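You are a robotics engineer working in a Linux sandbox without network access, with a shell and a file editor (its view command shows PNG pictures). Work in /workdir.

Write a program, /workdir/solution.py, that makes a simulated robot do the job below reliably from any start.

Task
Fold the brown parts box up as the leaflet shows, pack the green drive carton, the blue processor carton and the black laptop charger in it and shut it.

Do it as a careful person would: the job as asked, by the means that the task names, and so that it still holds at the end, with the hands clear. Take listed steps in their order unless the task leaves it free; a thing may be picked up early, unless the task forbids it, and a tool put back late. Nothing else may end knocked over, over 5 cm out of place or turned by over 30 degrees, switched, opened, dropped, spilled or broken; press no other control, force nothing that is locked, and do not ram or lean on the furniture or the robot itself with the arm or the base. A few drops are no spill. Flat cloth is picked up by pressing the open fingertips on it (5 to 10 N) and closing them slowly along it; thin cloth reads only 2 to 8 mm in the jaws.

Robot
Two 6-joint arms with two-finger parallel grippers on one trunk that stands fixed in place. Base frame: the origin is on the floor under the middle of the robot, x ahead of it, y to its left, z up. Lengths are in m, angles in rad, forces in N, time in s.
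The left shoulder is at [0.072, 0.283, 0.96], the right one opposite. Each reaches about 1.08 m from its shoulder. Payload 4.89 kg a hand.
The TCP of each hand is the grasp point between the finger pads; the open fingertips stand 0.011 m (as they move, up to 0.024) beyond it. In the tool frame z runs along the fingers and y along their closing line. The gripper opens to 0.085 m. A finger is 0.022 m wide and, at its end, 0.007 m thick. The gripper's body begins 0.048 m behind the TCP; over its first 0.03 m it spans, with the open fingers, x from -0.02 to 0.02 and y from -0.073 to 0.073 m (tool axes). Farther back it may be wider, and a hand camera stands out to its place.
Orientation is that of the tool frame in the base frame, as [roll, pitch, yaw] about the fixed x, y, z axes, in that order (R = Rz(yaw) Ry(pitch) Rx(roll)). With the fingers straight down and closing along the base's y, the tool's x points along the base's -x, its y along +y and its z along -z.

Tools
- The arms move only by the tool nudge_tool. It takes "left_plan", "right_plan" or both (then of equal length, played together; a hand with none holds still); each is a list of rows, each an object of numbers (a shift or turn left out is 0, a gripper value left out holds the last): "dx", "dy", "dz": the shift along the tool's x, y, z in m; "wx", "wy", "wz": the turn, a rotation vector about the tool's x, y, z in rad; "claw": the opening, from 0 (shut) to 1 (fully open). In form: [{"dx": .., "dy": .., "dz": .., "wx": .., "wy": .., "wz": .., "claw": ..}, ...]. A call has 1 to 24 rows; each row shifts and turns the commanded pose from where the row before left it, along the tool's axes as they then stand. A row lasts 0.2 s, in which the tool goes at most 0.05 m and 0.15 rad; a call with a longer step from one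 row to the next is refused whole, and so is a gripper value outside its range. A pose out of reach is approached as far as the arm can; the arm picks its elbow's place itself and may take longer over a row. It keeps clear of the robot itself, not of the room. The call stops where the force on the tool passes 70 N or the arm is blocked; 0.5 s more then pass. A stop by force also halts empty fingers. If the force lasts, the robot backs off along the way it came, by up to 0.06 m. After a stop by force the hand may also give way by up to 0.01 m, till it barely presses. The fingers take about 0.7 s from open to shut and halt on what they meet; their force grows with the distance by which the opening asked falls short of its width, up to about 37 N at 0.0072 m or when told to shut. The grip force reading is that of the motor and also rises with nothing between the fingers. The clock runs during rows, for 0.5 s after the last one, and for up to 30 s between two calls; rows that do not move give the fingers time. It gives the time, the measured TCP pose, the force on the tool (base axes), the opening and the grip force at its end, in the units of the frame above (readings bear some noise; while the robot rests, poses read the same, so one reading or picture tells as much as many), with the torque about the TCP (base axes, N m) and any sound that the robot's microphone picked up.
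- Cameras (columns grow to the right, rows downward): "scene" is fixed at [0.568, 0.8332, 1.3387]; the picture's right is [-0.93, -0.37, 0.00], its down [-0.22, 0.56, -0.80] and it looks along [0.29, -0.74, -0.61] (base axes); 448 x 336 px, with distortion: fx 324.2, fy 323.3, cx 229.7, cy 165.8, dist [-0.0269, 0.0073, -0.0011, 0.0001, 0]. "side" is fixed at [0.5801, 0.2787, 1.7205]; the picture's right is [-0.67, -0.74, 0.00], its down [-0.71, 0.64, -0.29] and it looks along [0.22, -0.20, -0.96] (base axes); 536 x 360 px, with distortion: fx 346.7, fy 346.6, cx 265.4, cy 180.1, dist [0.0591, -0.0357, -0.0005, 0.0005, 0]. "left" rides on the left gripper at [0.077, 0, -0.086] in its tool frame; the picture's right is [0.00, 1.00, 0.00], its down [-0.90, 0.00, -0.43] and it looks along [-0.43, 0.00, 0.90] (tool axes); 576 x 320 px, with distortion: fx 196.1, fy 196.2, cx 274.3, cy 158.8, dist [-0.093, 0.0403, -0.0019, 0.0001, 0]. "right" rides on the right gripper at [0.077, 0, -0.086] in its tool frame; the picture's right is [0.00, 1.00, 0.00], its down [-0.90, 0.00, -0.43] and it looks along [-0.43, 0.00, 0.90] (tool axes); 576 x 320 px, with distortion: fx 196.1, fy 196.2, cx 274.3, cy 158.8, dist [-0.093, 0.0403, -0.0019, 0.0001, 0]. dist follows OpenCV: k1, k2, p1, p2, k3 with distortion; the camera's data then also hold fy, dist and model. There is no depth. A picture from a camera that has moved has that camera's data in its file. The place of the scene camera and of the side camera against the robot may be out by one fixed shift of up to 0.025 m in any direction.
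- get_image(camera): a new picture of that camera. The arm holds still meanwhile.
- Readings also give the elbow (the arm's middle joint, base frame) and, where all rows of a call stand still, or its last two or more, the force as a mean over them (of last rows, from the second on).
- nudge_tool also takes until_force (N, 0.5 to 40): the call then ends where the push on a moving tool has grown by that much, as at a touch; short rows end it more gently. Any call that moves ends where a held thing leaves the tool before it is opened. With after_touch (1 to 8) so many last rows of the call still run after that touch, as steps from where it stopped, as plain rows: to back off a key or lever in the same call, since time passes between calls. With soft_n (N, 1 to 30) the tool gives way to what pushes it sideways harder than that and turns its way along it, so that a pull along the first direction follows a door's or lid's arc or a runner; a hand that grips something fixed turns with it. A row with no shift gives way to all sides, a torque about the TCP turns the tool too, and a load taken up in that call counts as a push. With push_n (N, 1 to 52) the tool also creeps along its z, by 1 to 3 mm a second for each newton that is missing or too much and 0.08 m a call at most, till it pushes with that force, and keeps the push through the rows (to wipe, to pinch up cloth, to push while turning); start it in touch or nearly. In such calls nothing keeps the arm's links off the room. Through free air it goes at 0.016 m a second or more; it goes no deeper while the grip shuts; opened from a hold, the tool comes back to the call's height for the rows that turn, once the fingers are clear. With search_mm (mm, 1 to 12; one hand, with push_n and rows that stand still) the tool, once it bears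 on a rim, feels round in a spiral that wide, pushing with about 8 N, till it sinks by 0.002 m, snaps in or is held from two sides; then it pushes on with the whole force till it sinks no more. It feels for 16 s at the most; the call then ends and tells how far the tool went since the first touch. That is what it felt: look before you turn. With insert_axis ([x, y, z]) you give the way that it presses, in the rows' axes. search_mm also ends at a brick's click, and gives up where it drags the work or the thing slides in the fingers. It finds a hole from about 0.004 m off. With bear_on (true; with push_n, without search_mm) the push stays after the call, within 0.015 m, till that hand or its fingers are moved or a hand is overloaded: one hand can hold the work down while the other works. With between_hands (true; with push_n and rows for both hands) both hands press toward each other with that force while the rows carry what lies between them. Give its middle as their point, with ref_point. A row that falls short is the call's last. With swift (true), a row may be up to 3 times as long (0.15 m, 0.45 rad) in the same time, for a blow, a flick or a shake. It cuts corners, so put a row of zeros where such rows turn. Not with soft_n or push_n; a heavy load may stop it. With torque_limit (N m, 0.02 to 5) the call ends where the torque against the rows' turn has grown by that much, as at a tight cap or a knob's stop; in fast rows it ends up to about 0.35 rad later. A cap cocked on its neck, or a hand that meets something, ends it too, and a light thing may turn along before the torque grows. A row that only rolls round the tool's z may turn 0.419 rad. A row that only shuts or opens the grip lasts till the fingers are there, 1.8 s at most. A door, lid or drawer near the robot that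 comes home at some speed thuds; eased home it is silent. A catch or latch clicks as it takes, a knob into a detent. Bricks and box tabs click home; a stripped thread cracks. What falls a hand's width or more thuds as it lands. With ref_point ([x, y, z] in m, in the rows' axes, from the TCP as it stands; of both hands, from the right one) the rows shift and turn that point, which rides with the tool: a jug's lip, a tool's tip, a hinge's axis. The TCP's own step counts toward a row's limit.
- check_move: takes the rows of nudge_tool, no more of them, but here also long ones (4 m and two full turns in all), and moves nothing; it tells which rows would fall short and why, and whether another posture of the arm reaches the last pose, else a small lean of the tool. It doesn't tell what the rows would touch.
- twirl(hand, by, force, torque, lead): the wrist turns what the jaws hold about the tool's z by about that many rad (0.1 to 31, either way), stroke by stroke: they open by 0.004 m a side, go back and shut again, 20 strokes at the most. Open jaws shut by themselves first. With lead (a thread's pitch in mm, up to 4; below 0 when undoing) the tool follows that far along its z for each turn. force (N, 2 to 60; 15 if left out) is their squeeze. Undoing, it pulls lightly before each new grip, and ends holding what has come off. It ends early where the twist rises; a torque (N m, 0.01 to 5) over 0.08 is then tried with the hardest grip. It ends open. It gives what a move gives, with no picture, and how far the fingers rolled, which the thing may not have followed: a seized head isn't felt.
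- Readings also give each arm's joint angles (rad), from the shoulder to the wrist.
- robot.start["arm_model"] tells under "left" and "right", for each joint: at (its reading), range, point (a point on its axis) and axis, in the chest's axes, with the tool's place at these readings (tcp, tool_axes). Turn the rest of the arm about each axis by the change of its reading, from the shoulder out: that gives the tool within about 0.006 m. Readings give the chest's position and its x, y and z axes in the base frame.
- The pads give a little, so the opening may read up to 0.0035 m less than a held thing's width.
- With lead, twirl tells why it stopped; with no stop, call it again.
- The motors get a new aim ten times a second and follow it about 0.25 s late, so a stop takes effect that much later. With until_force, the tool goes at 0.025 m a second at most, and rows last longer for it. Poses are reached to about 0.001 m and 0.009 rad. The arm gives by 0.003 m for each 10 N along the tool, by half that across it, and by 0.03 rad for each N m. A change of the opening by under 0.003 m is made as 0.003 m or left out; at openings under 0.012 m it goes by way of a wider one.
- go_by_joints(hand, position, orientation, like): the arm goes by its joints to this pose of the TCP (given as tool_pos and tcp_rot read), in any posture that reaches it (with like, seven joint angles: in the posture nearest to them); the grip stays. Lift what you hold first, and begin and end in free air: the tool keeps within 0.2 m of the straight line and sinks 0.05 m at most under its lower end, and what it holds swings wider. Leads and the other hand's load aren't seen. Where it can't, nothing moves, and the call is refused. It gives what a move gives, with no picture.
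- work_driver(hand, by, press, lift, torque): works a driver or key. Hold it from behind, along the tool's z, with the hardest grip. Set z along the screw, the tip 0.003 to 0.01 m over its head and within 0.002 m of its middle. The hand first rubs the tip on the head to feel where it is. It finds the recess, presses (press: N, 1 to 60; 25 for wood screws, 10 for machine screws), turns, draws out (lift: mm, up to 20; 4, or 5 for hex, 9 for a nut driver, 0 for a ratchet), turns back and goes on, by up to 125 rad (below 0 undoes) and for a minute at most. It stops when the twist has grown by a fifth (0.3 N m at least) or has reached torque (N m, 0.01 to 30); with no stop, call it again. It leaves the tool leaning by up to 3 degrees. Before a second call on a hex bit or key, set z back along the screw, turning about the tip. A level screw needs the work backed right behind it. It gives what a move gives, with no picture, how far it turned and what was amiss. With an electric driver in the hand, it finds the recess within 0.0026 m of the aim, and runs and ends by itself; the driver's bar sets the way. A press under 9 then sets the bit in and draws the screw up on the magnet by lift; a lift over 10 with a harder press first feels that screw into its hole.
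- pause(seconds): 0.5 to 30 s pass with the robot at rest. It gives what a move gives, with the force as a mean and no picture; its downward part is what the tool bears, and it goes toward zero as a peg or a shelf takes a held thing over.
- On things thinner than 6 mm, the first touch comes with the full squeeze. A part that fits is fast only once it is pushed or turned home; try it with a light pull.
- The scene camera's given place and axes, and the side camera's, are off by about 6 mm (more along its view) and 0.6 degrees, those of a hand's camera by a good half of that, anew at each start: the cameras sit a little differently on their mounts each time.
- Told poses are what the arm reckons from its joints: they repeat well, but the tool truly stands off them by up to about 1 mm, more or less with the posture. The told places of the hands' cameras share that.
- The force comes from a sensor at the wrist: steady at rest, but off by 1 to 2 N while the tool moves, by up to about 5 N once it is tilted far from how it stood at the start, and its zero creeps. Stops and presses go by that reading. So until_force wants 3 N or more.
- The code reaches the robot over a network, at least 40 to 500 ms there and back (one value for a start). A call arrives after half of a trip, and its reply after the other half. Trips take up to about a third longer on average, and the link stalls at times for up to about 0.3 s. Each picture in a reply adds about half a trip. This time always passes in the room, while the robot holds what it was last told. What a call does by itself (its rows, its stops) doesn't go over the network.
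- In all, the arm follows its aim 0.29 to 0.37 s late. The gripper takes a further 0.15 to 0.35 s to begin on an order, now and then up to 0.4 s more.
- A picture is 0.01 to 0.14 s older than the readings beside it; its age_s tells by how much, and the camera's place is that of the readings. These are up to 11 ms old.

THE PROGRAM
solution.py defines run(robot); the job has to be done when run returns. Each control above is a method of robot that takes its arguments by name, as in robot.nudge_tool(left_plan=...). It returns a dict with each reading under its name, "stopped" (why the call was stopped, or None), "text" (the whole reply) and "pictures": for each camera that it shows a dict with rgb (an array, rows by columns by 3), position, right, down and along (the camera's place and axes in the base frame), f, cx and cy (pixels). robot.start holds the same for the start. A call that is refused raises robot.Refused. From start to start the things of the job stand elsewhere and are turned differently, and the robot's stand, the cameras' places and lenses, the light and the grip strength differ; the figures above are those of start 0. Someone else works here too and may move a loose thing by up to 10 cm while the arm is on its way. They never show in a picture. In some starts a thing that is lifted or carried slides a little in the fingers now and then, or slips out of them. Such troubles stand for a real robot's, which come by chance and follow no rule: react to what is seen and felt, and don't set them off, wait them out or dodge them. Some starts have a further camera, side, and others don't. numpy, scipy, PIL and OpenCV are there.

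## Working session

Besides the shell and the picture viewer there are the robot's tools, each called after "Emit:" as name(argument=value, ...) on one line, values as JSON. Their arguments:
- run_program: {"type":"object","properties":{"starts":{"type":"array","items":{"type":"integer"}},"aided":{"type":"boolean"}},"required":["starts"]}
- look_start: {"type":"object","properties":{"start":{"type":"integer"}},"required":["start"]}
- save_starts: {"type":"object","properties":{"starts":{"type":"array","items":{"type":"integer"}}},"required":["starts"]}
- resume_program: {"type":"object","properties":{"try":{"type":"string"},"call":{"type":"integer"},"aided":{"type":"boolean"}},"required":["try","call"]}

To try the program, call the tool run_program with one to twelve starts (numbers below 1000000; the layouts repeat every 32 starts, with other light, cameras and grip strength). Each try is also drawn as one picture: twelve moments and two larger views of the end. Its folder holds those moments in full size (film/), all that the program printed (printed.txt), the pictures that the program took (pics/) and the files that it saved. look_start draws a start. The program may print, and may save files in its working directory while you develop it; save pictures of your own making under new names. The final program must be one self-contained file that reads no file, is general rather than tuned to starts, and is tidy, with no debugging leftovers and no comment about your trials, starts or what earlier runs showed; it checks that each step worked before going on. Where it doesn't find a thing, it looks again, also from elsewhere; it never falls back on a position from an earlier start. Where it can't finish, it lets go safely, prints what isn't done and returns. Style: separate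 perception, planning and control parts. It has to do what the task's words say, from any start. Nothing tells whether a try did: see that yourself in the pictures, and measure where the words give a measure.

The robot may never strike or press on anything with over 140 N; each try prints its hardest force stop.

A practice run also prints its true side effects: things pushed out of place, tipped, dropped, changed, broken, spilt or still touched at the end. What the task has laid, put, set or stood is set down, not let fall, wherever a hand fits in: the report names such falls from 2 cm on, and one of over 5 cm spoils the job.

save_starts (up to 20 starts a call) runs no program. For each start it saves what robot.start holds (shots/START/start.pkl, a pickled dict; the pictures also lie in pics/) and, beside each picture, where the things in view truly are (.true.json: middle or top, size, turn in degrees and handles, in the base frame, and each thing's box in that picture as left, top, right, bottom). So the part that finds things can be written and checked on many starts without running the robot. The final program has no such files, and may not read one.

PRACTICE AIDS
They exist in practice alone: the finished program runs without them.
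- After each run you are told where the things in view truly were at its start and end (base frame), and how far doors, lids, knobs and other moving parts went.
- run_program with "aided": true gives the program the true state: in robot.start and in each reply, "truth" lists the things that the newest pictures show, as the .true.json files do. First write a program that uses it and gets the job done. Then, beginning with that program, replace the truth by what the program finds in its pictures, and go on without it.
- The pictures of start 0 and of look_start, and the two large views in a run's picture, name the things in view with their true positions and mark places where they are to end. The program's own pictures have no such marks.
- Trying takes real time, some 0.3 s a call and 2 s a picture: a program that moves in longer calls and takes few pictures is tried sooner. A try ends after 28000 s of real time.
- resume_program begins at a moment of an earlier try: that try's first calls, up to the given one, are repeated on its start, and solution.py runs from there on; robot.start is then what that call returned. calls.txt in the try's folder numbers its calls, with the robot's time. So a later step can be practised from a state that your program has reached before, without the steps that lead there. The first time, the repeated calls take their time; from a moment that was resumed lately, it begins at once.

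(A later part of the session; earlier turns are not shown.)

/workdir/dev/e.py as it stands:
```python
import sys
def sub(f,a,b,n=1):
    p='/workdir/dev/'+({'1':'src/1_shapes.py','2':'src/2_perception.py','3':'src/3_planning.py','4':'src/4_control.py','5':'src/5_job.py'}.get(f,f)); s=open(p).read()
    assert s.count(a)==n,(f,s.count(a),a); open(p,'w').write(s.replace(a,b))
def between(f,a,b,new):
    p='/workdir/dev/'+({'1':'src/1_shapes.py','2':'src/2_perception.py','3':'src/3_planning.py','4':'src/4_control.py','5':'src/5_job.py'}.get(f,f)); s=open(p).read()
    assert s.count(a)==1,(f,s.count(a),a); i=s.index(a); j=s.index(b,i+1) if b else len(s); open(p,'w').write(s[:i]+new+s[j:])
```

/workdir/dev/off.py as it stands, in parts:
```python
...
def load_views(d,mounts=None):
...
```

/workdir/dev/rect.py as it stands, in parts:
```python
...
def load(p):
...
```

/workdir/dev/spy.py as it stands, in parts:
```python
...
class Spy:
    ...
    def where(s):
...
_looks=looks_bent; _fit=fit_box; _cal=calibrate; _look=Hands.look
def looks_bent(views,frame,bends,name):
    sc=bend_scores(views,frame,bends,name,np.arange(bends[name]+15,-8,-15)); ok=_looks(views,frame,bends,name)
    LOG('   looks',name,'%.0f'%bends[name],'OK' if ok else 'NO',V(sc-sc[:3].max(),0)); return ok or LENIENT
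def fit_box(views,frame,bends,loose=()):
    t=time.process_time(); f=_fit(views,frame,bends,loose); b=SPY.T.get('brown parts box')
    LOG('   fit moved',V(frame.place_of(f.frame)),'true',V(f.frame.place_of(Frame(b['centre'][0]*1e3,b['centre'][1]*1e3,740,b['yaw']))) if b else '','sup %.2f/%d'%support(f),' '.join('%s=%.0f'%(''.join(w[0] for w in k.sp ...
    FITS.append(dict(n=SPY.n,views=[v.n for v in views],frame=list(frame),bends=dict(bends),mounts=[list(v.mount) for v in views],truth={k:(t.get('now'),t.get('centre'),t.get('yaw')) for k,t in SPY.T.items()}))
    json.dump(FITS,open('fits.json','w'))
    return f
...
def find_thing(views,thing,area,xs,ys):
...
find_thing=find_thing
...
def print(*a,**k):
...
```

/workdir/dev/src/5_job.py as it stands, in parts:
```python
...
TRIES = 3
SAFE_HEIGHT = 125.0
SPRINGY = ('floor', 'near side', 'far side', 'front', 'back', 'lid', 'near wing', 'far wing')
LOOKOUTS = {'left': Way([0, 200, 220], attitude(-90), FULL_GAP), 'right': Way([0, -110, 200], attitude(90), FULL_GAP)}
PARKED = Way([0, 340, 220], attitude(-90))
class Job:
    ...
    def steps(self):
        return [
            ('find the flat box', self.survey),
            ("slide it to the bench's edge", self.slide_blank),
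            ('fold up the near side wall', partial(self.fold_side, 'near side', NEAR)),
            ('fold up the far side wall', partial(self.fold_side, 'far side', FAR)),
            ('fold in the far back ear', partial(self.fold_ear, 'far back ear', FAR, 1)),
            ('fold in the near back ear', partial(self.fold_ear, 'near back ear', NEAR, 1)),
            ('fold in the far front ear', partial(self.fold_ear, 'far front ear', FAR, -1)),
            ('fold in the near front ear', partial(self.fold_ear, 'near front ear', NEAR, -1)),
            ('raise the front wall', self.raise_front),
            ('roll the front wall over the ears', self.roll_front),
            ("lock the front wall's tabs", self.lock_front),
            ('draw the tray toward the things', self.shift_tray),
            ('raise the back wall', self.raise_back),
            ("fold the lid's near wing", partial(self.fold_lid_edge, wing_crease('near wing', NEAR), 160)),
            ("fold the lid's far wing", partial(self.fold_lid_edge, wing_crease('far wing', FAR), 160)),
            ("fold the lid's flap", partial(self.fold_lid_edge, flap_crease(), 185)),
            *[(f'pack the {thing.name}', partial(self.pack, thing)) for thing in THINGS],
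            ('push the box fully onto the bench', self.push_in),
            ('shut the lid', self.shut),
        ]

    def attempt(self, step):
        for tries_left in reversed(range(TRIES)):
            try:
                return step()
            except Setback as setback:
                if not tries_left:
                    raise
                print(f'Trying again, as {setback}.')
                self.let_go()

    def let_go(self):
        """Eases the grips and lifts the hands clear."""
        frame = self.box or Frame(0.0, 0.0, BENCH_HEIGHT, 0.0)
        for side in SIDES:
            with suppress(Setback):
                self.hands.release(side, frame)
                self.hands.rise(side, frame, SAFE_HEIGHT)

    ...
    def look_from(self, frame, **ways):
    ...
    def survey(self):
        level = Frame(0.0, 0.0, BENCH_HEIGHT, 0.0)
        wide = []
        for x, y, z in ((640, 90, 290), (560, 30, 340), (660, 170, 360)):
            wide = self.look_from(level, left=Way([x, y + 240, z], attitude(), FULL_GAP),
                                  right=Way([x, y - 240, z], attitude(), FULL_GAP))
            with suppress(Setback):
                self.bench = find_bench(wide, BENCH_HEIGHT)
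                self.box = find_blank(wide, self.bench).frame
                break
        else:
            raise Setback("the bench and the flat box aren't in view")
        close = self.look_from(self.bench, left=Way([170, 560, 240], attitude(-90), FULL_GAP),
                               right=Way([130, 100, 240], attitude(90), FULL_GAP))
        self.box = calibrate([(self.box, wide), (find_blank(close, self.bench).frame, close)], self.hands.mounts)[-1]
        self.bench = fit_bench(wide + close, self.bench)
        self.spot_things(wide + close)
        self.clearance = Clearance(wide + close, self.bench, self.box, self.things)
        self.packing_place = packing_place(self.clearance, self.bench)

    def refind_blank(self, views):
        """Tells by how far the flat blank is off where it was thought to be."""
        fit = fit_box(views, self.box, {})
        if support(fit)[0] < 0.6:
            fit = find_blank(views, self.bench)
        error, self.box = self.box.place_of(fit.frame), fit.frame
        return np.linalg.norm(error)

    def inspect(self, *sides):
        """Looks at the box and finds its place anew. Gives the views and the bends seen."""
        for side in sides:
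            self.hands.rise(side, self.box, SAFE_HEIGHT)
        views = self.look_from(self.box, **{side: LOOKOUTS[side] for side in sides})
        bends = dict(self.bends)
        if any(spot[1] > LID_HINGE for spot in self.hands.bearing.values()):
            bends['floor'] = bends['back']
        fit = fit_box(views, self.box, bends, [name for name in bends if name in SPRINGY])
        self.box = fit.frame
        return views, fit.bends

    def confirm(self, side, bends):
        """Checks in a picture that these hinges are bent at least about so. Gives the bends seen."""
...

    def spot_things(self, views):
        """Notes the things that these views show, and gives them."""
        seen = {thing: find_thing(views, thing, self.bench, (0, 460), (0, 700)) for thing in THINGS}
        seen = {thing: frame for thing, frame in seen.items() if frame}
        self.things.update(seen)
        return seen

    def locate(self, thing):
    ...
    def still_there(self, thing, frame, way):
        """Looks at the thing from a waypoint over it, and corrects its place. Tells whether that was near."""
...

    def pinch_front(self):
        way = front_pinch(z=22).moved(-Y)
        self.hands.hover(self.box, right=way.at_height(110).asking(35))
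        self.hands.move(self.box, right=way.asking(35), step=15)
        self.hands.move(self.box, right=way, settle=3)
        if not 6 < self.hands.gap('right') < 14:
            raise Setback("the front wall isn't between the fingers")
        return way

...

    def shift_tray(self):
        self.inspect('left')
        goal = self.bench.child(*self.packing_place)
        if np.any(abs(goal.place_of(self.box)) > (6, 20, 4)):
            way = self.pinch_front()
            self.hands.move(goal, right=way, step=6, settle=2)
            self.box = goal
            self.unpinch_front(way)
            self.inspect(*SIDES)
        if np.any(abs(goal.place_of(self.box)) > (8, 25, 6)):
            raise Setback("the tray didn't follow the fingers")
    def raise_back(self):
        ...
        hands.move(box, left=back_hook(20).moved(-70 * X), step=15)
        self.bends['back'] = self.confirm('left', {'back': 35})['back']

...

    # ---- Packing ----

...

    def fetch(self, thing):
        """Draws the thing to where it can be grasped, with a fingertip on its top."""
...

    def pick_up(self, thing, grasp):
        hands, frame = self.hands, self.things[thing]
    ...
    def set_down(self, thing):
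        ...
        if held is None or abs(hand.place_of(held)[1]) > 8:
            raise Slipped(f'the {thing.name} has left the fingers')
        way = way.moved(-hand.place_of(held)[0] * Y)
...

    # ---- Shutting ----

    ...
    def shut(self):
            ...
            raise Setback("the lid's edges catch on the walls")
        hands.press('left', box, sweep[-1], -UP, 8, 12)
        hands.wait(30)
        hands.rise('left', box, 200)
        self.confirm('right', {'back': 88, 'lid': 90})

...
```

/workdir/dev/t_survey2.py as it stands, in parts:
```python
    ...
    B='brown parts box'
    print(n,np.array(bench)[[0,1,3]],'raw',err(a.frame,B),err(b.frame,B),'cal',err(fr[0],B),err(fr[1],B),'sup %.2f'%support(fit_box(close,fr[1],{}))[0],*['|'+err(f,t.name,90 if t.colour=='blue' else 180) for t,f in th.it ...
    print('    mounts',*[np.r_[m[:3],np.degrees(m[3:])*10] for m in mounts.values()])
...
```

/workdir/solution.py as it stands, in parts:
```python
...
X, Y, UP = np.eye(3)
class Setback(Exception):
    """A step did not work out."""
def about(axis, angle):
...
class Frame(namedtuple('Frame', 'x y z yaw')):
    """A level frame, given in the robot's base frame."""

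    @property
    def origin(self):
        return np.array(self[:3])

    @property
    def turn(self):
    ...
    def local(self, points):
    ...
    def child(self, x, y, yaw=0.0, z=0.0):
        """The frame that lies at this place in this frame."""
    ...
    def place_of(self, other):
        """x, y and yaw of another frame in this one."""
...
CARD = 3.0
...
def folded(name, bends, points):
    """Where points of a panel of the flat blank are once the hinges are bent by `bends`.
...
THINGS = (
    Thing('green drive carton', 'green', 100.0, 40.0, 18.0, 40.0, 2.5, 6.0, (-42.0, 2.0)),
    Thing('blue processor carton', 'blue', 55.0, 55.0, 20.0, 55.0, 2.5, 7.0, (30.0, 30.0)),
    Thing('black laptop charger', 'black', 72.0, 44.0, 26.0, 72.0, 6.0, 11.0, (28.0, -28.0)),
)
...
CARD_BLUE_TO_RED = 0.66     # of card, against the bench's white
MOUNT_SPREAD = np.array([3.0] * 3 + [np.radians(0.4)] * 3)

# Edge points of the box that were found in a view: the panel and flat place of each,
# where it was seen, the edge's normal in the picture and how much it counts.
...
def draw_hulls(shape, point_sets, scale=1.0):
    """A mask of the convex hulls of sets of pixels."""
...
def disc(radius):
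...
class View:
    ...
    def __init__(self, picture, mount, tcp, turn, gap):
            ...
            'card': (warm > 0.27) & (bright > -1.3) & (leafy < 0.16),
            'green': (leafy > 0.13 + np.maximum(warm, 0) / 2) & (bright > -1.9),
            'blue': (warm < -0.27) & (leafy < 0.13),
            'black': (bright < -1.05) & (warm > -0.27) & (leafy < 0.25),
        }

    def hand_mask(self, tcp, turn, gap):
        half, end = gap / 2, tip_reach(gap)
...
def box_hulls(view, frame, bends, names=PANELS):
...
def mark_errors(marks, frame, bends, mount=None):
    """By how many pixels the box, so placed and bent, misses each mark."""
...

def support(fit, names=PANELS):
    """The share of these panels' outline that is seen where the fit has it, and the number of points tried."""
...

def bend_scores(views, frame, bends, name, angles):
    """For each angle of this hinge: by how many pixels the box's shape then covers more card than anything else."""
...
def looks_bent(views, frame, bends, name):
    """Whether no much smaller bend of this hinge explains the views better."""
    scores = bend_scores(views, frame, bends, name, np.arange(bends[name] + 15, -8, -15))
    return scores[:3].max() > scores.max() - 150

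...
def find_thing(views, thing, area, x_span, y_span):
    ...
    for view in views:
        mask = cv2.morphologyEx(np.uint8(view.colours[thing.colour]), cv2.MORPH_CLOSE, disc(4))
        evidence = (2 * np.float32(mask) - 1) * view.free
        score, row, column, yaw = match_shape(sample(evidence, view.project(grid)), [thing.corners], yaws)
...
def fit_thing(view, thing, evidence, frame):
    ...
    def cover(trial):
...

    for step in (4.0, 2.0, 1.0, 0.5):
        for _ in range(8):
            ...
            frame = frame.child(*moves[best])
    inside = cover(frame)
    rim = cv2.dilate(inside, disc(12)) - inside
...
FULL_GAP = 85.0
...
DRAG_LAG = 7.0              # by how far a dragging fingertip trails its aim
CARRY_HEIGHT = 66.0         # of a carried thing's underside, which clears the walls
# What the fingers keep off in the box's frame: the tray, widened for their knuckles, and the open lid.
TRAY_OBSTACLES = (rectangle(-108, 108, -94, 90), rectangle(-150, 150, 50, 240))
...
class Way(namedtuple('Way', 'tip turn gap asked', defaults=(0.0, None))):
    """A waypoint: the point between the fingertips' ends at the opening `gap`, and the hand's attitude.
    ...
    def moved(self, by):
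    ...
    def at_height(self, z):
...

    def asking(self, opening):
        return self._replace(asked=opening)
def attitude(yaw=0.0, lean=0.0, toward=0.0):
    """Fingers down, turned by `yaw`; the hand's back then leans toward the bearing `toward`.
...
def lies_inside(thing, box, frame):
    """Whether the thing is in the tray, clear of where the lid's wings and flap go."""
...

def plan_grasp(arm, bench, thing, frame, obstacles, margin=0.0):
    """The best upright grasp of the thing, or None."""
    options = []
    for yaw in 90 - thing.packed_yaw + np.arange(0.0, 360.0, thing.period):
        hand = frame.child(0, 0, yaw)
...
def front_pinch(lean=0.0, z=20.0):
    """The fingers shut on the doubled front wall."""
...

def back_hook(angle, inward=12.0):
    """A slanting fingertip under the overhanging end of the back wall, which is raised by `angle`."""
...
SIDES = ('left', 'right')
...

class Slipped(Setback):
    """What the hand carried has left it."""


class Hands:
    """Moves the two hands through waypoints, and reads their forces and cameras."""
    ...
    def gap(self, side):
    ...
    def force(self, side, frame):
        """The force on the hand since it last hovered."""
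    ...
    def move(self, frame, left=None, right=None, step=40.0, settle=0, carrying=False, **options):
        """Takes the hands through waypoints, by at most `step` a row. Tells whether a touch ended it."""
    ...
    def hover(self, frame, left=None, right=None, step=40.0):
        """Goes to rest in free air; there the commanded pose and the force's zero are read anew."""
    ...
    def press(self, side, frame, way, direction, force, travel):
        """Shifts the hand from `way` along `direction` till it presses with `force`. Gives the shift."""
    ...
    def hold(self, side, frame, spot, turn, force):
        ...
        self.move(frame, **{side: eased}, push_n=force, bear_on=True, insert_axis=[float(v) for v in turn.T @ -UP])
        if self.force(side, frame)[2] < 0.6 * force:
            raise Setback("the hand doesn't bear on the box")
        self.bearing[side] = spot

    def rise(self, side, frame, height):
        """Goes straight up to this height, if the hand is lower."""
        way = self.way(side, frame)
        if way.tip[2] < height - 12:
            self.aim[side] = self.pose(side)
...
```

View /workdir/tmp/a.png

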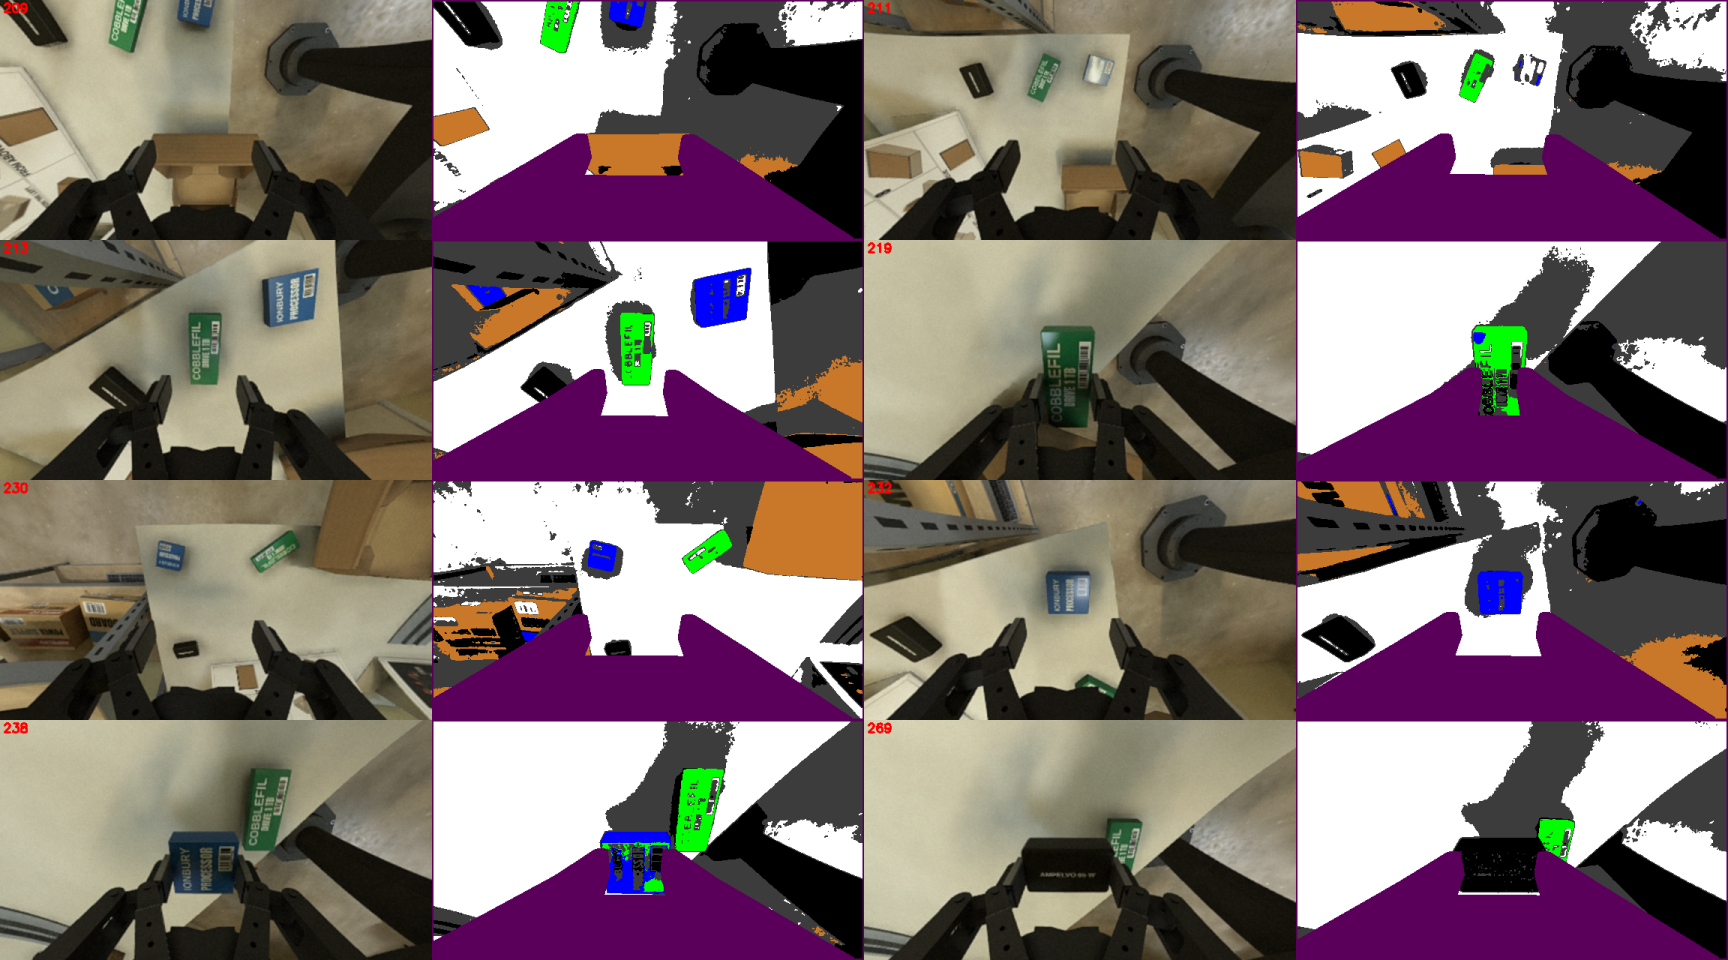

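```bash
cd /workdir && python3 - <<'E'
import sys; sys.path.insert(0,'dev')
from e import *
sub('1',"(30.0, 30.0))","(28.0, 33.0))")
sub('1','''    @property
    def packed_yaw(self):
        return 90.0 if self.grip == self.width else 0.0
''','''    @property
    def grip_yaw(self):
        """The hand's yaw in the thing's frame."""
        return 0.0 if self.grip == self.width else 90.0
''')
sub('2',"""            'green': (leafy > 0.13 + np.maximum(warm, 0) / 2) & (bright > -1.9),
            'blue': (warm < -0.27) & (leafy < 0.13),
""","""            'green': (green - red > 0.17) & (green - blue > 0.07) & (bright > -2.4),
            'blue': (warm < -0.22) & (blue - green > 0.03) & (bright > -2.4),
""")
between('2','def bend_scores','def looks_bent','''def card_cover(views, frame, bends):
    """By how many pixels the box's shape covers more card than anything else."""
    return sum(np.sum(view.card_signs[draw_hulls(view.shape, box_hulls(view, frame, bends)) > 0]) for view in views)


def climb(score, frame, steps):
    """Shifts and turns a frame, in ever smaller steps, as long as that raises its score."""
    for step in steps:
        for _ in range(8):
            moves = [np.zeros(3)] + [sign * axis for axis in np.diag(step) for sign in (-1, 1)]
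            best = int(np.argmax([score(frame.child(*move)) for move in moves]))
            if best == 0:
                break
            frame = frame.child(*moves[best])
    return frame


def find_box(views, frame, bends):
    """The partly folded box, at or near this frame. Once its back wall is bent, it may lie tipped onto its lid."""
    shapes = [{**bends, 'floor': tilt} for tilt in {0, bends.get('back', 0)}]

    def best_fit(start):
        fits = [fit_box(views, start(shape), shape, [name for name in SPRINGY if shape.get(name)]) for shape in shapes]
        return max(fits, key=support)

    fit = best_fit(lambda shape: frame)
    if support(fit) < 0.6:
        steps = np.outer([30, 12, 5], [1, 1, 0.35])
        fit = max(fit, best_fit(lambda shape: climb(partial(card_cover, views, bends=shape), frame, steps)), key=support)
    if support(fit) < 0.45:
        raise Setback("the box doesn't look as it should")
    return fit


''')
sub('2',"    scores = bend_scores(views, frame, bends, name, np.arange(bends[name] + 15, -8, -15))\n    return scores[:3].max() > scores.max() - 150",
"    scores = [card_cover(views, frame, {**bends, name: angle}) for angle in np.arange(bends[name] + 15, -8, -15)]\n    return max(scores[:3]) > max(scores) - 150")
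between('2','def support','def card_cover','''def support(fit):
    """The share of the box's outline that is seen where the fit has it."""
    hits = np.concatenate([(each.weight > 0) & (abs(mark_errors(each, fit.frame, fit.bends)) < 1.3) for each in fit.marks])
    return hits.sum() / max(len(hits), 60)


''')
sub('2',"""(leafy < 0.25),
        }
""","""(leafy < 0.25),
        }
        self.card_signs = (2 * np.float32(self.colours['card']) - 1) * self.free
""")
sub('2',"MOUNT_SPREAD = np.array([3.0] * 3 + [np.radians(0.4)] * 3)\n","MOUNT_SPREAD = np.array([3.0] * 3 + [np.radians(0.4)] * 3)\nSPRINGY = ('floor', 'near side', 'far side', 'front', 'back', 'lid', 'near wing', 'far wing')\n")
sub('2',"""        mask = cv2.morphologyEx(np.uint8(view.colours[thing.colour]), cv2.MORPH_CLOSE, disc(4))
""","""        lettering = int(np.clip(8 * view.picture['f'] / (view.place[2] - area.z), 4, 12))
        mask = cv2.morphologyEx(np.uint8(view.colours[thing.colour]), cv2.MORPH_CLOSE, disc(lettering))
""")
between('2',"    for step in (4.0, 2.0, 1.0, 0.5):","    inside = cover(frame)","    frame = climb(lambda trial: np.sum(patch * cover(trial)), frame, np.outer([4, 2, 1, 0.5], [1, 1, 1]))\n")
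sub('3',"CARRY_HEIGHT = 66.0 ","CARRY_HEIGHT = 72.0 ")
sub('3',"for yaw in 90 - thing.packed_yaw + np.arange","for yaw in thing.grip_yaw + np.arange")
sub('3','''def back_hook(''','''def tipped(way, tilt):
    """The waypoint, carried along as the box tips over its floor's back edge."""
    return way._replace(tip=folded('floor', {'floor': tilt}, way.tip), turn=about(-X, tilt) @ way.turn)


def back_hook(''')
sub('3','''    def asking(self''','''    def drawn_back(self, by):
        return self.moved(-by * self.turn[:, 2])

    def asking(self''')
sub('3','''def plan_grasp(''','''def holding(thing):
    """The hand with the thing between its fingers, in the frame of a grasp."""
    return Way(thing.grip_height * UP, attitude(), thing.grip, thing.grip - thing.squeeze)


def plan_grasp(''')
sub('4',"""        if self.force(side, frame)[2] < 0.6 * force:
""","""        if self.force(side, frame)[2] < 0.6 * force or abs(self.way(side, frame).tip[2] - way.tip[2] + 3) > 9:
""")
sub('5',"SPRINGY = ('floor', 'near side', 'far side', 'front', 'back', 'lid', 'near wing', 'far wing')\n","")
sub('5',"""            *[(f'pack the""","""            ('set the tray level again', self.level_tray),
            *[(f'pack the""")
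between('5','    def attempt','    def let_go','''    def attempt(self, step):
        for number in range(TRIES):
            try:
                if number and self.bends:
                    self.inspect(*SIDES)
                return step()
            except Setback as setback:
                if number == TRIES - 1:
                    raise
                print(f'Trying again, as {setback}.')
                self.let_go()

''')
sub('5',"if support(fit)[0] < 0.6:","if support(fit) < 0.6:")
between('5','    def inspect','    def spot_things','''    def inspect(self, *sides, bent=None):
        """Finds the box's place anew, and checks that the hinges in `bent` are bent at least about so."""
        bent = bent or {}
        for side in sides:
            self.hands.rise(side, self.box, 170 if 'back' in self.bends else SAFE_HEIGHT)
        views = self.look_from(self.box, **{side: LOOKOUTS[side] for side in sides})
        fit = find_box(views, self.box, {**self.bends, **bent})
        self.box = fit.frame
        for name, bend in bent.items():
            if not looks_bent(views, self.box, {**fit.bends, name: bend}, name):
                raise Setback(f"the {name} hasn't stayed folded")
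        self.bends.update(bent, **{name: fit.bends[name] for name in ('floor', 'back', 'lid') if name in fit.bends})

''')
import re
p='dev/src/5_job.py'; s=open(p).read()
s=s.replace("self.bends['back'] = self.confirm('left', {'back': 35})['back']","self.confirm('left', {'back': 35})")
s=re.sub(r"self\.confirm\(([^,]+), \{",r"self.inspect(\1, bent={",s); open(p,'w').write(s)
between('5','    def pinch_front','    def shift_tray','''    def pinch_front(self, way):
        self.hands.hover(self.box, right=way.drawn_back(88).asking(35))
        self.hands.move(self.box, right=way.asking(35), step=15)
        self.hands.move(self.box, right=way, settle=3)
        if not 6 < self.hands.gap('right') < 14:
            raise Setback("the front wall isn't between the fingers")

    def unpinch_front(self, way):
        self.hands.move(self.box, right=way.asking(30), settle=3)
        self.hands.move(self.box, right=way.drawn_back(88).asking(30), step=20)

''')
sub('5',"            way = self.pinch_front()\n","            way = front_pinch(z=22).moved(-Y)\n            self.pinch_front(way)\n")
between('5','    # ---- Packing','    def fetch','''    def level_tray(self):
        """Takes the tray by its front wall and lowers it, if it has stayed tipped."""
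        self.inspect(*SIDES)
        if self.bends['floor'] > 5:
            ways = [tipped(front_pinch(z=30).moved(-Y), tilt) for tilt in np.linspace(self.bends['floor'], 0, 12)]
            self.hands.hover(self.box, left=PARKED)
            self.pinch_front(ways[0])
            self.hands.move(self.box, right=ways)
            self.unpinch_front(ways[-1])
            self.inspect(*SIDES)
        if self.bends['floor'] > 5:
            raise Setback('the tray is still tipped')

    # ---- Packing ----

    def obstacles(self, thing):
        return ([(frame, other.corners) for other, frame in self.things.items() if other is not thing]
                + [(self.box, corners) for corners in TRAY_OBSTACLES])

    def pack(self, thing):
        self.hands.hover(self.box, left=PARKED)
        self.locate(thing)
        for _ in range(8):
            if lies_inside(thing, self.box, self.things[thing]):
                return
            grasp = plan_grasp(self.arms['right'], self.bench, thing, self.things[thing], self.obstacles(thing))
            if grasp is None:
                self.fetch(thing)
            elif self.still_there(thing, grasp.frame, Way(np.array([0, 0, 85]), attitude(), grasp.gap)):
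                self.transfer(thing, grasp)
        raise Setback(f'the {thing.name} cannot be had')

''')
between('5','    def pick_up','    # ---- Shutting','''    def transfer(self, thing, grasp):
        """Takes the thing to its berth in the tray. If it doesn't go in, it is put back."""
        frame = self.things[thing]
        source = frame.child(0, 0, round(frame.place_of(grasp.frame)[2] / 90) * 90)
        berth = self.box.child(*thing.berth, 90, CARD)
        self.grip(thing, source, grasp.gap)
        try:
            self.carry(thing, source, self.box.child(20, -60, 90), berth)
            self.set_down(thing, berth)
        except Setback:
            if self.holds(thing):
                self.hands.rise('right', self.bench, CARRY_HEIGHT + 25, holding(thing).asked)
                self.carry(thing, source)
                self.set_down(thing, source)
            raise
        self.things[thing] = berth.child(0, 0, -thing.grip_yaw)
        self.still_there(thing, berth, Way(np.array([0, 0, 110]), attitude(), FULL_GAP))

    def holds(self, thing):
        return thing.grip - thing.squeeze + 0.9 < self.hands.gap('right') < thing.grip + 2.5

    def grip(self, thing, spot, gap):
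        hands, way = self.hands, holding(thing).asking(gap)
        hands.hover(spot, right=[way.at_height(85), way.at_height(65)])
        if hands.move(spot, right=way, step=5, until_force=4):
            raise Setback(f'the fingers met something beside the {thing.name}')
        hands.move(spot, right=holding(thing), settle=4)
        if not self.holds(thing):
            raise Setback(f"the {thing.name} isn't square between the fingers")

    def carry(self, thing, *spots):
        """Takes the held thing over these spots, one after the other."""
        ways = [holding(thing)._replace(tip=self.bench.local(spot.origin), turn=attitude(spot.yaw - self.bench.yaw))
                .at_height(thing.grip_height + CARRY_HEIGHT) for spot in spots]
        self.hands.move(self.bench, right=ways, step=25, carrying=True)
        self.hands.hover(self.bench, right=ways[-1])
        if not self.holds(thing):
            raise Setback(f'the {thing.name} has left the fingers')

    def set_down(self, thing, spot):
        hands, way = self.hands, holding(thing)
        hands.move(spot, right=way.at_height(1), step=5, until_force=3, carrying=True)
        way = way.at_height(hands.way('right', spot).tip[2])
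        if way.tip[2] > thing.grip_height + 13:
            raise Setback(f"the {thing.name} doesn't go down")
        hands.move(spot, right=way.asking(thing.grip + 7), settle=3)
        hands.move(spot, right=way.at_height(95).asking(thing.grip + 7), step=15)

''')
sub('4','''    def rise(self, side, frame, height):
        """Goes straight up to this height, if the hand is lower."""
        way = self.way(side, frame)
''','''    def rise(self, side, frame, height, opening=None):
        """Goes straight up to this height, if the hand is lower."""
        way = self.way(side, frame).asking(opening)
''')
sub('4','''class Slipped(Setback):
    """What the hand carried has left it."""


''','')
sub('4',"raise Slipped(","raise Setback(")
sub('5',"""        hands.press('left', box, sweep[-1], -UP, 8, 12)
""","""        hands.press('left', box, sweep[-1], -UP, 8, 12)
        if hands.force('left', box)[2] < 4:
            raise Setback("the lid doesn't bear against the fingertip")
""")
sub('5',"self.inspect('right', bent={'back': 88, 'lid': 90})","self.inspect(*SIDES, bent={'back': 88, 'lid': 90})")
sub('spy.py',"    sc=bend_scores(views,frame,bends,name,np.arange(bends[name]+15,-8,-15));","    sc=np.array([card_cover(views,frame,{**bends,name:a}) for a in np.arange(bends[name]+15,-8,-15)]);")
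sub('spy.py',"'sup %.2f/%d'%support(f),' '.join('%s=%.0f'%(''.join(w[0] for w in k.split()) if ' ' in k else k,v) for k,v in f.bends.items())","'sup %.2f'%support(f),' '.join('%s=%.0f'%(''.join(w[0] for w in k.split()) if ' ' in k else k,v) for k,v in f.bends.items() if k in loose)")
E
sed -i 's/support(fit_box(close,fr\[1\],{}))\[0\]/support(fit_box(close,fr[1],{}))/' dev/t_survey2.py
python3 dev/build.py 22 030_start9 16 lenient; python3 -m pyflakes solution.py 2>/dev/null | head; grep -n "packed_yaw\|confirm\|Slipped\|bend_scores" dev/src/*
cat > tmp/t.py <<'E'
exec(open('dev/off.py').read())
V=load_views('030_start9'); st=json.load(open('runs/030_start9/states.json'))['16']
box=Frame(*st['box']); bench=Frame(*st['bench']); bends=st['bends']; print(bends)
for n in (205,209,):
    t=time.time()
    try:
        f=find_box([V[n]],box,bends); print(n,box.place_of(f.frame),support(f),f.bends['floor'],time.time()-t)
    except Setback as e: print(n,e)
for off in ((60,40,10),(-70,20,-20),(10,-90,0)):
    t=time.time(); f=find_box([V[205]],box.child(*off),bends); print(off,box.place_of(f.frame),support(f),f.bends['floor'],time.time()-t)
for n in (211,213,225,228,230,232,244):
    print(n,[None if f is None else np.round(f)[[0,1,3]].tolist() for f in (find_thing([V[n]],t,bench,(0,460),(0,700)) for t in THINGS)])
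E
python3 tmp/t.py
```

```text
resume 030_start9 call 205
{'near side': 88, 'far side': 90.92239004657593, 'far back ear': 88, 'near back ear': 88, 'far front ear': 88, 'near front ear': 88, 'front': 88.84679856835194, 'top': 80, 'inner': 99, 'back': 35.41489560420104, 'near wing': 86, 'far wing': 86, 'flap': 102}
205 [-0.  0. -0.] 0.9369369369369369 31.86241623453358 0.9071002006530762
209 [-0.2 -1.7  0.1] 0.75 33.34201580986383 0.37734389305114746Traceback (most recent call last):
  File "/workdir/tmp/t.py", line 10, in <module>
    t=time.time(); f=find_box([V[205]],box.child(*off),bends); print(off,box.place_of(f.frame),support(f),f.bends['floor'],time.time()-t)
                     ~~~~~~~~^^^^^^^^^^^^^^^^^^^^^^^^^^^^^^^^
  File "<string>", line 478, in find_box
Setback: the box doesn't look as it should
```

```bash
cd /workdir && python3 - <<'E'
import sys; sys.path.insert(0,'dev')
from e import *
sub('2',"self.card_signs = (2 * np.float32(self.colours['card']) - 1) * self.free","self.card_signs = np.where(self.colours['card'], 1, np.float32(self.colours['black']) - 1) * self.free")
E
cat > tmp/t.py <<'E'
exec(open('dev/off.py').read())
V=load_views('030_start9'); st=json.load(open('runs/030_start9/states.json'))['16']
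box=Frame(*st['box']); bench=Frame(*st['bench']); bends=st['bends']
for vs in ([205],[205,209]):
  for off in ((60,40,10),(-70,20,-20),(10,-90,0),(20,10,5)):
    t=time.time(); vv=[V[n] for n in vs]
    c=climb(partial(card_cover,vv,bends={**bends,'floor':33}),box.child(*off),np.outer([30, 12, 5], [1, 1, 0.35]))
    print(vs,off,'climb',box.place_of(c),end=' ')
    try: f=find_box(vv,box.child(*off),bends); print(box.place_of(f.frame),support(f),f.bends['floor'],time.time()-t)
    except Setback as e: print(e)
for n in (211,213,225,228,230,232,244):
    print(n,[None if f is None else np.round(f)[[0,1,3]].tolist() for f in (find_thing([V[n]],t,bench,(0,460),(0,700)) for t in THINGS)])
E
python3 tmp/t.py
```

```text
[205] (60, 40, 10) climb [26.7 -1.3  8.2] [-0.  0. -0.] 0.9464285714285714 31.883081163074465 2.525299072265625
[205] (-70, 20, -20) climb [-71.5   1.4 -20. ] [-0.5  0.1 -0.1] 0.927461139896373 32.503992336279055 1.161283016204834
[205] (10, -90, 0) climb [-2.  0.  0.] [-0.  0. -0.] 0.9377777777777778 31.863006054435974 1.6104209423065186
[205] (20, 10, 5) climb [ 2.1 -3.1  0.8] [0. 0. 0.] 0.9419642857142857 31.854557856650814 1.1213572025299072
[205, 209] (60, 40, 10) climb [-0.1  1.6 -0.2] [-0.1 -0.  -0. ] 0.9418181818181818 32.704961373003606 3.858940601348877
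[205, 209] (-70, 20, -20) climb [-62.8   4.6 -18.2] [-0.1 -0.  -0. ] 0.9418181818181818 32.70778779921023 3.953136920928955
[205, 209] (10, -90, 0) climb [-2.  0.  0.] [-0.1 -0.  -0. ] 0.9418181818181818 32.7090466193522 4.0619964599609375
[205, 209] (20, 10, 5) climb [2.  1.9 0.8] [-0. -0. -0.] 0.9422382671480144 32.704208714267565 1.684434175491333
211 [[767.0, -128.0, 63.0], None, [919.0, -127.0, 100.0]]
213 [[766.0, -128.0, 63.0], [645.0, -146.0, 76.0], None]
225 [[637.0, 87.0, 127.0], None, [918.0, -128.0, 99.0]]
228 [[637.0, 88.0, 127.0], None, [920.0, -128.0, 98.0]]
230 [[638.0, 87.0, 127.0], [647.0, -146.0, 76.0], [925.0, -130.0, 98.0]]
232 [None, [645.0, -146.0, 76.0], None]
244 [[636.0, 88.0, 128.0], [677.0, 159.0, 34.0], [920.0, -128.0, 98.0]]
```

```bash
cd /workdir && python3 dev/build.py 22 030_start9 16 lenient
```

```text
resume 030_start9 call 205
```

Emit:
resume_program(try="030_start9", call=205, aided=true)

```text
start 9: the program ran to its end; ended at 803 s after 119 calls; force stops 0; side effects: none; picture: runs/031_start9/film.png
truly, at the start (base frame, m): brown parts box middle [0.754, 0.135, 0.741], turned 5.0 degrees; green drive carton middle [0.766, -0.129, 0.749], turned -117.0 degrees; brown parts box inside top [0.754, 0.137, 0.743], turned 5.0 degrees; blue processor carton middle [0.646, -0.146, 0.75], turned -104.0 degrees; black laptop charger middle [0.919, -0.127, 0.753], turned 103.0 degrees; brown parts box lid middle [0.739, 0.334, 0.741], turned to 0.0 degrees (shut 90.0, open 0.0); brown parts box lid flap middle [0.731, 0.426, 0.741], turned to 0.0 degrees (shut 90.0, open 0.0); brown parts box left lid wing middle [0.632, 0.329, 0.741], turned to 0.0 degrees (shut 90.0, open 0.0); large fan rotor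 middle [0.91, -0.38, 0.961], turned to 0.0 degrees (shut 0.0, open 360.0); large case fan middle [0.91, -0.38, 0.96], turned -90.0 degrees; brown parts box back wall middle [0.746, 0.237, 0.741], turned to -0.0 degrees (shut 90.0, open 0.0); brown parts box right lid wing middle [0.844, 0.346, 0.741], turned to 0.0 degrees (shut 90.0, open 0.0); brown parts box left back ear middle [0.63, 0.228, 0.741], turned to 0.0 degrees (shut 90.0, open 0.0); dirty fan middle [0.66, 0.56, 0.752], turned -90.0 degrees; brown parts box right back ear middle [0.863, 0.246, 0.741], turned to 0.0 degrees (shut 90.0, open 0.0); small fan rotor middle [0.91, -0.52, 0.961], turned to 0.0 degrees (shut 0.0, open 360.0)
truly, at the end (base frame, m): brown parts box middle [0.685, 0.113, 0.741], turned -1.0 degrees; green drive carton middle [0.644, 0.114, 0.752], turned -91.0 degrees; brown parts box inside top [0.685, 0.114, 0.743], turned -1.0 degrees; blue processor carton middle [0.715, 0.144, 0.753], turned -91.0 degrees; black laptop charger middle [0.714, 0.082, 0.756], turned 179.0 degrees; brown parts box lid flap middle [0.684, 0.052, 0.799], turned to 102.0 degrees (shut 90.0, open 0.0); brown parts box wall top middle [0.684, 0.039, 0.793], turned to 80.7 degrees (shut 90.0, open 0.0); brown parts box front wall middle [0.684, 0.036, 0.767], turned to 89.5 degrees (shut 90.0, open 0.0); brown parts box lid middle [0.685, 0.122, 0.806], turned to 82.2 degrees (shut 90.0, open 0.0); brown parts box right lid wing middle [0.773, 0.114, 0.788], turned to 88.0 degrees (shut 90.0, open 0.0); brown parts box left lid wing middle [0.597, 0.116, 0.788], turned to 88.1 degrees (shut 90.0, open 0.0); brown parts box right side middle [0.776, 0.112, 0.767], turned to 90.0 degrees (shut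 90.0, open 0.0); brown parts box left side middle [0.593, 0.114, 0.767], turned to 90.1 degrees (shut 90.0, open 0.0); brown parts box back wall middle [0.686, 0.191, 0.767], turned to 86.7 degrees (shut 90.0, open 0.0); brown parts box right back ear middle [0.749, 0.185, 0.767], turned to 90.6 degrees (shut 90.0, open 0.0); brown parts box left back ear middle [0.623, 0.186, 0.767], turned to 90.7 degrees (shut 90.0, open 0.0)
truly, parts that move: brown parts box lid turns from 90 (shut) to 0 (open) degrees: 0 at the start, -10.8 to 92.7 on the way, 82.2 at the end; brown parts box lid flap turns from 90 (shut) to 0 (open) degrees: 0 at the start, 0 to 169.8 on the way, 102 at the end; brown parts box left lid wing turns from 90 (shut) to 0 (open) degrees: 0 at the start, -7.6 to 147.1 on the way, 88.1 at the end; large fan rotor turns from 0 (shut) to 360 (open) degrees: 0 at the start, 0 to 0 on the way, 0 at the end; brown parts box back wall turns from 90 (shut) to 0 (open) degrees: -0 at the start, -0.1 to 90.6 on the way, 86.7 at the end; brown parts box right lid wing turns from 90 (shut) to 0 (open) degrees: 0 at the start, 0 to 144.7 on the way, 88 at the end; brown parts box left back ear turns from 90 (shut) to 0 (open) degrees: 0 at the start, 0 to 97 on the way, 90.7 at the end; brown parts box right back ear turns from 90 (shut) to 0 (open) degrees: 0 at the start, 0 to 91.5 on the way, 90.6 at the end
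Trying again, as the green drive carton is hemmed in.
```

```bash
cd /workdir && dev/last | cut -c1-200
```

```text
runs/031_start9
== 16 set the tray level again (t=0) bench [580.2 -219.4 740.1 -0.1] box [637.3 110.4 740.1 -0.9]
#206 inspect:89 L[2.3 202.0 219.2]g85.2 R[0.8 190.0 158.9] Ls=90 Rs=90 Lbe=96 Rbe=91 wt=80 iw=99 bw=32 lid=-0 flap=102 Lw=88 Rw=86 box[-2 13 42 -0 32] green[133 -237 9 -116 0] blue[13 -256 10 -103 0] 
#207 look_from:54 L[0.7 200.9 219.3]g85.2 R[-1.1 -109.4 200.3]g84.8 fw=90 
   fit moved [0.9 5.3 2.2] true [-3.0 7.3 -2.2] sup 0.32 ns=61 fs=76 front=96 back=11 nw=276 fw=91 0.9s
   fit moved [-0.6 -0.0 0.1] true [-1.8 12.6 -0.1] sup 0.96 ns=91 fs=91 front=89 back=32 nw=89 fw=86 floor=33 0.3s
#210 level_tray:354 L[-0.8 340.4 220.9] 
#211 pinch_front:308 R[-0.4 9.9 180.8][1.1 -1.1 -0.2]g35.2 right hand out of reach, approached as far as the arm can: row 12 (row 12: joint 3 at its 
#212 pinch_front:309 R[-0.5 -33.6 107.9]g35.2 
#213 pinch_front:310 R[-0.6 -34.3 107.0][-0.2 -0.5 1.4]g9.6/24N box[-1 12 43 -0 32] 
#214 level_tray:356 R[-1.0 -72.9 31.2][-0.8 1.2 2.0]g9.6/25N box[-2 1 2 -0 0] 
#215 unpinch_front:315 R[-0.7 -72.9 30.9][-1.1 1.2 0.6]g30.4 
#216 unpinch_front:316 R[-0.3 -73.2 119.4][-1.4 0.8 0.4]g30.4 
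#217 inspect:89 R[-0.2 -73.1 170.1][-1.1 0.7 0.6]g30.4 
#218 look_from:54 L[-0.5 199.5 220.0]g85.2 R[0.1 -109.8 199.2]g85.2 
   fit moved [-0.1 0.8 -0.2] true [-1.5 -0.3 0.1] sup 0.98 ns=91 fs=91 front=90 back=32 nw=89 fw=85 0.3s
   fit moved [-0.6 9.6 -0.6] true [-1.0 -9.1 0.5] sup 0.51 ns=93 fs=92 front=88 back=64 nw=88 fw=86 floor=3 0.9s
== 17 pack the green drive carton (t=569) bench [580.2 -219.4 740.1 -0.1] box [636.5 111.3 740.1 -1.1]
#221 pack:369 L[-0.2 340.3 220.6][-0.5 -1.1 0.1] 
#222 look_from:54 R[77.8 -220.4 240.4]g85.2 
   find green q [0.69] [-1.1 1.2 -0.9]
   find blue q [] NONE
   find black q [0.69] [0.7 1.3 5.1]
#224 look_from:54 R[135.8 -236.9 84.8]g60.4 
   find green q [0.83] [-1.6 -0.3 -0.4]
#226 grip:428 R[134.6 -236.1 68.9]g60.4 
#227 grip:429 R[134.6 -235.9 10.0]g60.4 
#228 grip:431 R[134.6 -235.9 6.3]g39.6/5N 
#229 carry:439 R[-41.5 2.2 76.5]g39.6/5N green[-42 1 79 -90 0] 
#231 set_down:446 R[-42.0 2.2 8.7]g39.6/5N green[-42 1 12 -90 0] stopped in row 15 (right hand): touch ies on the row's line, as far along as 
#232 set_down:450 R[-42.0 2.2 9.8]g47.3 
#233 set_down:451 R[-41.9 2.1 98.9]g47.3 
#234 look_from:54 R[-41.9 2.2 113.2]g85.2 
   find green q [0.59] NONE
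#236 look_from:54 R[-42.6 56.2 140.6]g85.2 
   find green q [0.48] NONE
#238 locate:107 R[-42.3 56.1 200.3]g85.2 
#239 look_from:54 R[79.9 -218.5 239.7]g85.2 
   find green q [0.75] [-23.5 -4.4 0.1]
   find blue q [] NONE
   find black q [0.69] [-0.2 0.2 0.1]
!! Trying again, as the green drive carton is hemmed in.
#241 look_from:54 L[-0.3 200.0 220.4]g85.2 R[-0.6 -109.9 200.1]g85.2 
   fit moved [0.1 -0.1 0.0] true [-1.6 -0.2 0.1] sup 0.97 ns=91 fs=91 front=90 back=32 nw=90 fw=85 0.3s
   fit moved [1.1 -1.7 -0.2] true [-2.6 1.4 0.3] sup 0.41 ns=90 fs=93 front=147 back=48 nw=150 fw=123 floor=2 1.0s
#244 pack:369 L[0.6 340.3 220.1] 
#245 look_from:54 R[77.5 -220.2 239.7]g85.2 
   find green q [0.79] [-22.5 -4.2 -0.4]
   find blue q [] NONE
   find black q [0.69] [0.8 1.2 3.1]
== 18 pack the blue processor carton (t=613) bench [580.2 -219.4 740.1 -0.1] box [636.6 111.2 740.1 -1.1]
   find green q [0.75] [-24.5 -3.9 0.1]
   find blue q [] NONE
   find black q [0.70] [0.8 1.2 3.1]
#250 look_from:54 R[37.0 -180.2 241.3][1.2 -0.1 0.2]g85.2 
   find green q [0.64] [-4.6 -0.5 -0.4]
   find blue q [0.94] [0.2 0.7 0.1]
   find black q [0.76] [3.7 5.2 2.1]
#252 look_from:54 R[14.1 -257.3 84.9]g75.1 
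   find blue q [0.94] [-0.3 -0.8 0.1]
#254 grip:428 R[13.6 -256.8 70.5]g75.1 
#255 grip:429 R[13.7 -256.6 12.6]g75.1 
#256 grip:431 R[13.6 -256.6 7.2]g54.8/5N 
#257 carry:439 R[26.7 32.9 78.5]g54.8/5N blue[27 32 81 -90 1] 
#259 set_down:446 R[28.6 32.8 9.7]g54.8/5N blue[28 32 14 -90 0] stopped in row 15 (right hand): touch ies on the row's line, as far along as 
#260 set_down:450 R[28.4 33.0 12.0]g62.4 
#261 set_down:451 R[28.1 32.7 100.1]g62.4 
#262 look_from:54 R[28.2 32.7 113.2]g85.2 
   find blue q [0.92] [-0.6 0.2 0.1]
== 19 pack the black laptop charger (t=644) bench [580.2 -219.4 740.1 -0.1] box [636.6 111.2 740.1 -1.1]
#265 locate:107 R[28.3 32.8 200.1]g85.2 
#266 look_from:54 R[77.5 -220.2 241.1]g85.2 
   find green q [0.77] [-23.6 -3.6 0.6]
   find blue q [0.86] [-0.9 -8.9 0.1]
   find black q [0.69] [0.3 -0.8 3.1]
#268 fetch:392 R[86.8 -178.2 169.4][-0.1 1.3 1.0] 
#269 look_from:54 R[285.2 -232.4 95.7][-0.9 1.8 0.6] 
   find black q [0.81] [2.7 0.7 -0.4]
#271 fetch:395 R[288.7 -234.8 56.0] 
#272 fetch:396 R[288.2 -235.6 29.4][0.6 -0.3 1.1] stopped in row 8 (right hand): touch ies on the row's line, as far along as t
#274 fetch:399 R[288.2 -235.6 29.4][-0.4 -0.9 6.7] 
#275 fetch:400 R[124.4 -238.4 29.4][2.2 -0.1 3.1] black[123 -236 13 104 0] 
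#276 fetch:401 R[123.5 -238.1 98.0] 
#277 fetch:402 R[87.6 -179.5 169.6] 
#278 locate:107 R[87.4 -179.3 200.6] 
#279 look_from:54 R[77.4 -219.7 239.7][0.3 -1.5 -0.8]g85.2 
   find green q [0.79] [-23.6 -3.7 -0.4]
   find blue q [0.94] [-0.2 -8.4 -1.4]
   find black q [0.69] [0.1 0.7 4.1]
#282 look_from:54 R[124.3 -235.6 84.4]g85.2 
   find black q [0.80] [-0.4 1.7 -0.4]
#284 grip:428 R[124.5 -234.5 70.3]g85.2 
#285 grip:429 R[124.6 -235.7 14.7]g85.2 
#286 grip:431 R[124.6 -235.6 10.1]g72.0/20N 
#287 carry:439 R[27.8 -28.8 82.0][0.2 -0.4 -2.3]g72.0/20N black[28 -31 85 179 0] 
#289 set_down:446 R[28.1 -27.4 13.0][0.1 0.9 2.7]g72.0/20N black[28 -30 16 179 0] stopped in row 16 (right hand): touch ies on the row's line, as far along as 
#290 set_down:450 R[27.6 -28.2 15.5][0.3 0.0 2.2]g79.6 
#291 set_down:451 R[27.7 -28.3 101.0][-0.3 0.3 1.6]g79.6 
#292 look_from:54 R[27.6 -28.3 113.2][-0.3 0.2 1.6]g85.2 
   find black q [0.23] NONE
#294 look_from:54 R[28.0 27.2 140.4]g85.2 
   find black q [0.41] NONE
#296 locate:107 R[28.4 26.8 200.3]g85.2 
#297 look_from:54 R[78.0 -219.3 239.8]g85.2 
   find green q [0.78] [-23.5 -3.9 -0.9]
   find blue q [0.91] [-0.2 -11.4 -1.4]
   find black q [0.14] NONE
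#299 look_from:54 R[37.2 -180.3 239.7]g85.2 
   find green q [0.70] [-4.1 -0.1 -0.4]
   find blue q [0.92] [-1.7 -3.3 -0.9]
   find black q [0.73] [0.6 -2.9 -0.4]
== 20 push the box fully onto the bench (t=714) bench [580.2 -219.4 740.1 -0.1] box [636.6 111.2 740.1 -1.1]
#301 push_in:461 R[-117.0 1.2 70.6]g85.2 
#302 push_in:462 R[-118.6 -0.2 14.1]g85.2 
#303 push_in:464 R[-54.5 -1.3 14.4]g85.2 box[49 1 1 1 0] green[8 1 12 -90 0] blue[79 33 13 -89 0] black[79 -29 16 -180 0] 
#304 push_in:466 L[-44.4 340.3 220.1] R[-118.7 -0.2 124.6]g85.2 box[-1 -0 1 0 0] 
#305 inspect:89 R[-118.4 -0.0 170.3]g85.2 
#306 look_from:54 L[-1.0 199.8 219.7]g85.2 R[0.1 -109.7 200.4][-0.7 1.0 0.2]g85.2 
   fit moved [0.3 0.3 -0.2] true [-0.8 -0.3 0.3] sup 0.97 ns=91 fs=91 front=90 back=32 nw=88 fw=86 0.3s
   fit moved [3.5 -8.4 5.8] true [-3.2 8.7 -5.6] sup 0.32 ns=105 fs=109 front=98 back=106 nw=88 fw=83 floor=33 0.8s
== 21 shut the lid (t=729) bench [580.2 -219.4 740.1 -0.1] box [686.8 111.3 740.1 -0.3]
#309 shut:473 R[-0.7 -83.2 154.0] 
#310 shut:473 R[-0.2 -83.0 69.6] 
#311 shut:473 R[-0.2 -83.1 53.3] 
#312 shut:473 R[-0.4 -83.9 48.9][4.6 -1.7 19.8] 
#313 shut:476 L[0.1 291.0 29.8] 
#314 shut:477 L[0.5 179.6 147.4][-0.0 0.9 -1.2] bw=57 lid=2 
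#315 shut:477 L[1.1 31.1 117.7][0.8 2.2 1.2] bw=91 lid=39 
#316 shut:477 L[1.2 -37.9 52.9][0.7 1.4 1.5] lid=92 Rw=88 
#317 shut:479 L[1.2 -37.8 51.1][0.7 0.2 2.8] 
#318 shut:479 L[1.1 -37.8 50.8][-0.4 1.0 8.5] 
#319 shut:482 box[-2 1 1 0 0] 
#320 shut:483 L[1.6 -37.8 196.8] Lbe=91 bw=87 lid=82 
#321 inspect:89 R[-2.9 -79.7 175.4] 
#322 look_from:54 L[0.6 200.4 220.5]g85.2 R[-0.3 -109.8 200.3]g84.8 
   fit moved [-1.0 1.6 -0.4] true [-0.9 0.1 -0.3] sup 0.83 ns=90 fs=91 front=85 back=89 nw=83 fw=117 lid=81 0.7s
   fit moved [3.2 17.3 -0.2] true [-5.0 -15.6 -0.5] sup 0.39 ns=77 fs=81 front=173 back=98 nw=89 fw=86 floor=60 lid=88 0.9s
   looks back 88 OK [-821 0 -1304 -2022 -3287 -3914 -4147 -4545]
   looks lid 90 OK [-9 0 -242 -893 -1392 -1595 -2123 -2607]
== end t=803 Ls=90 Rs=90 Lbe=91 Rbe=91 fw=90 wt=81 iw=98 bw=87 lid=82 flap=102 Lw=88 Rw=88
Trying again, as the green drive carton is hemmed in.
```

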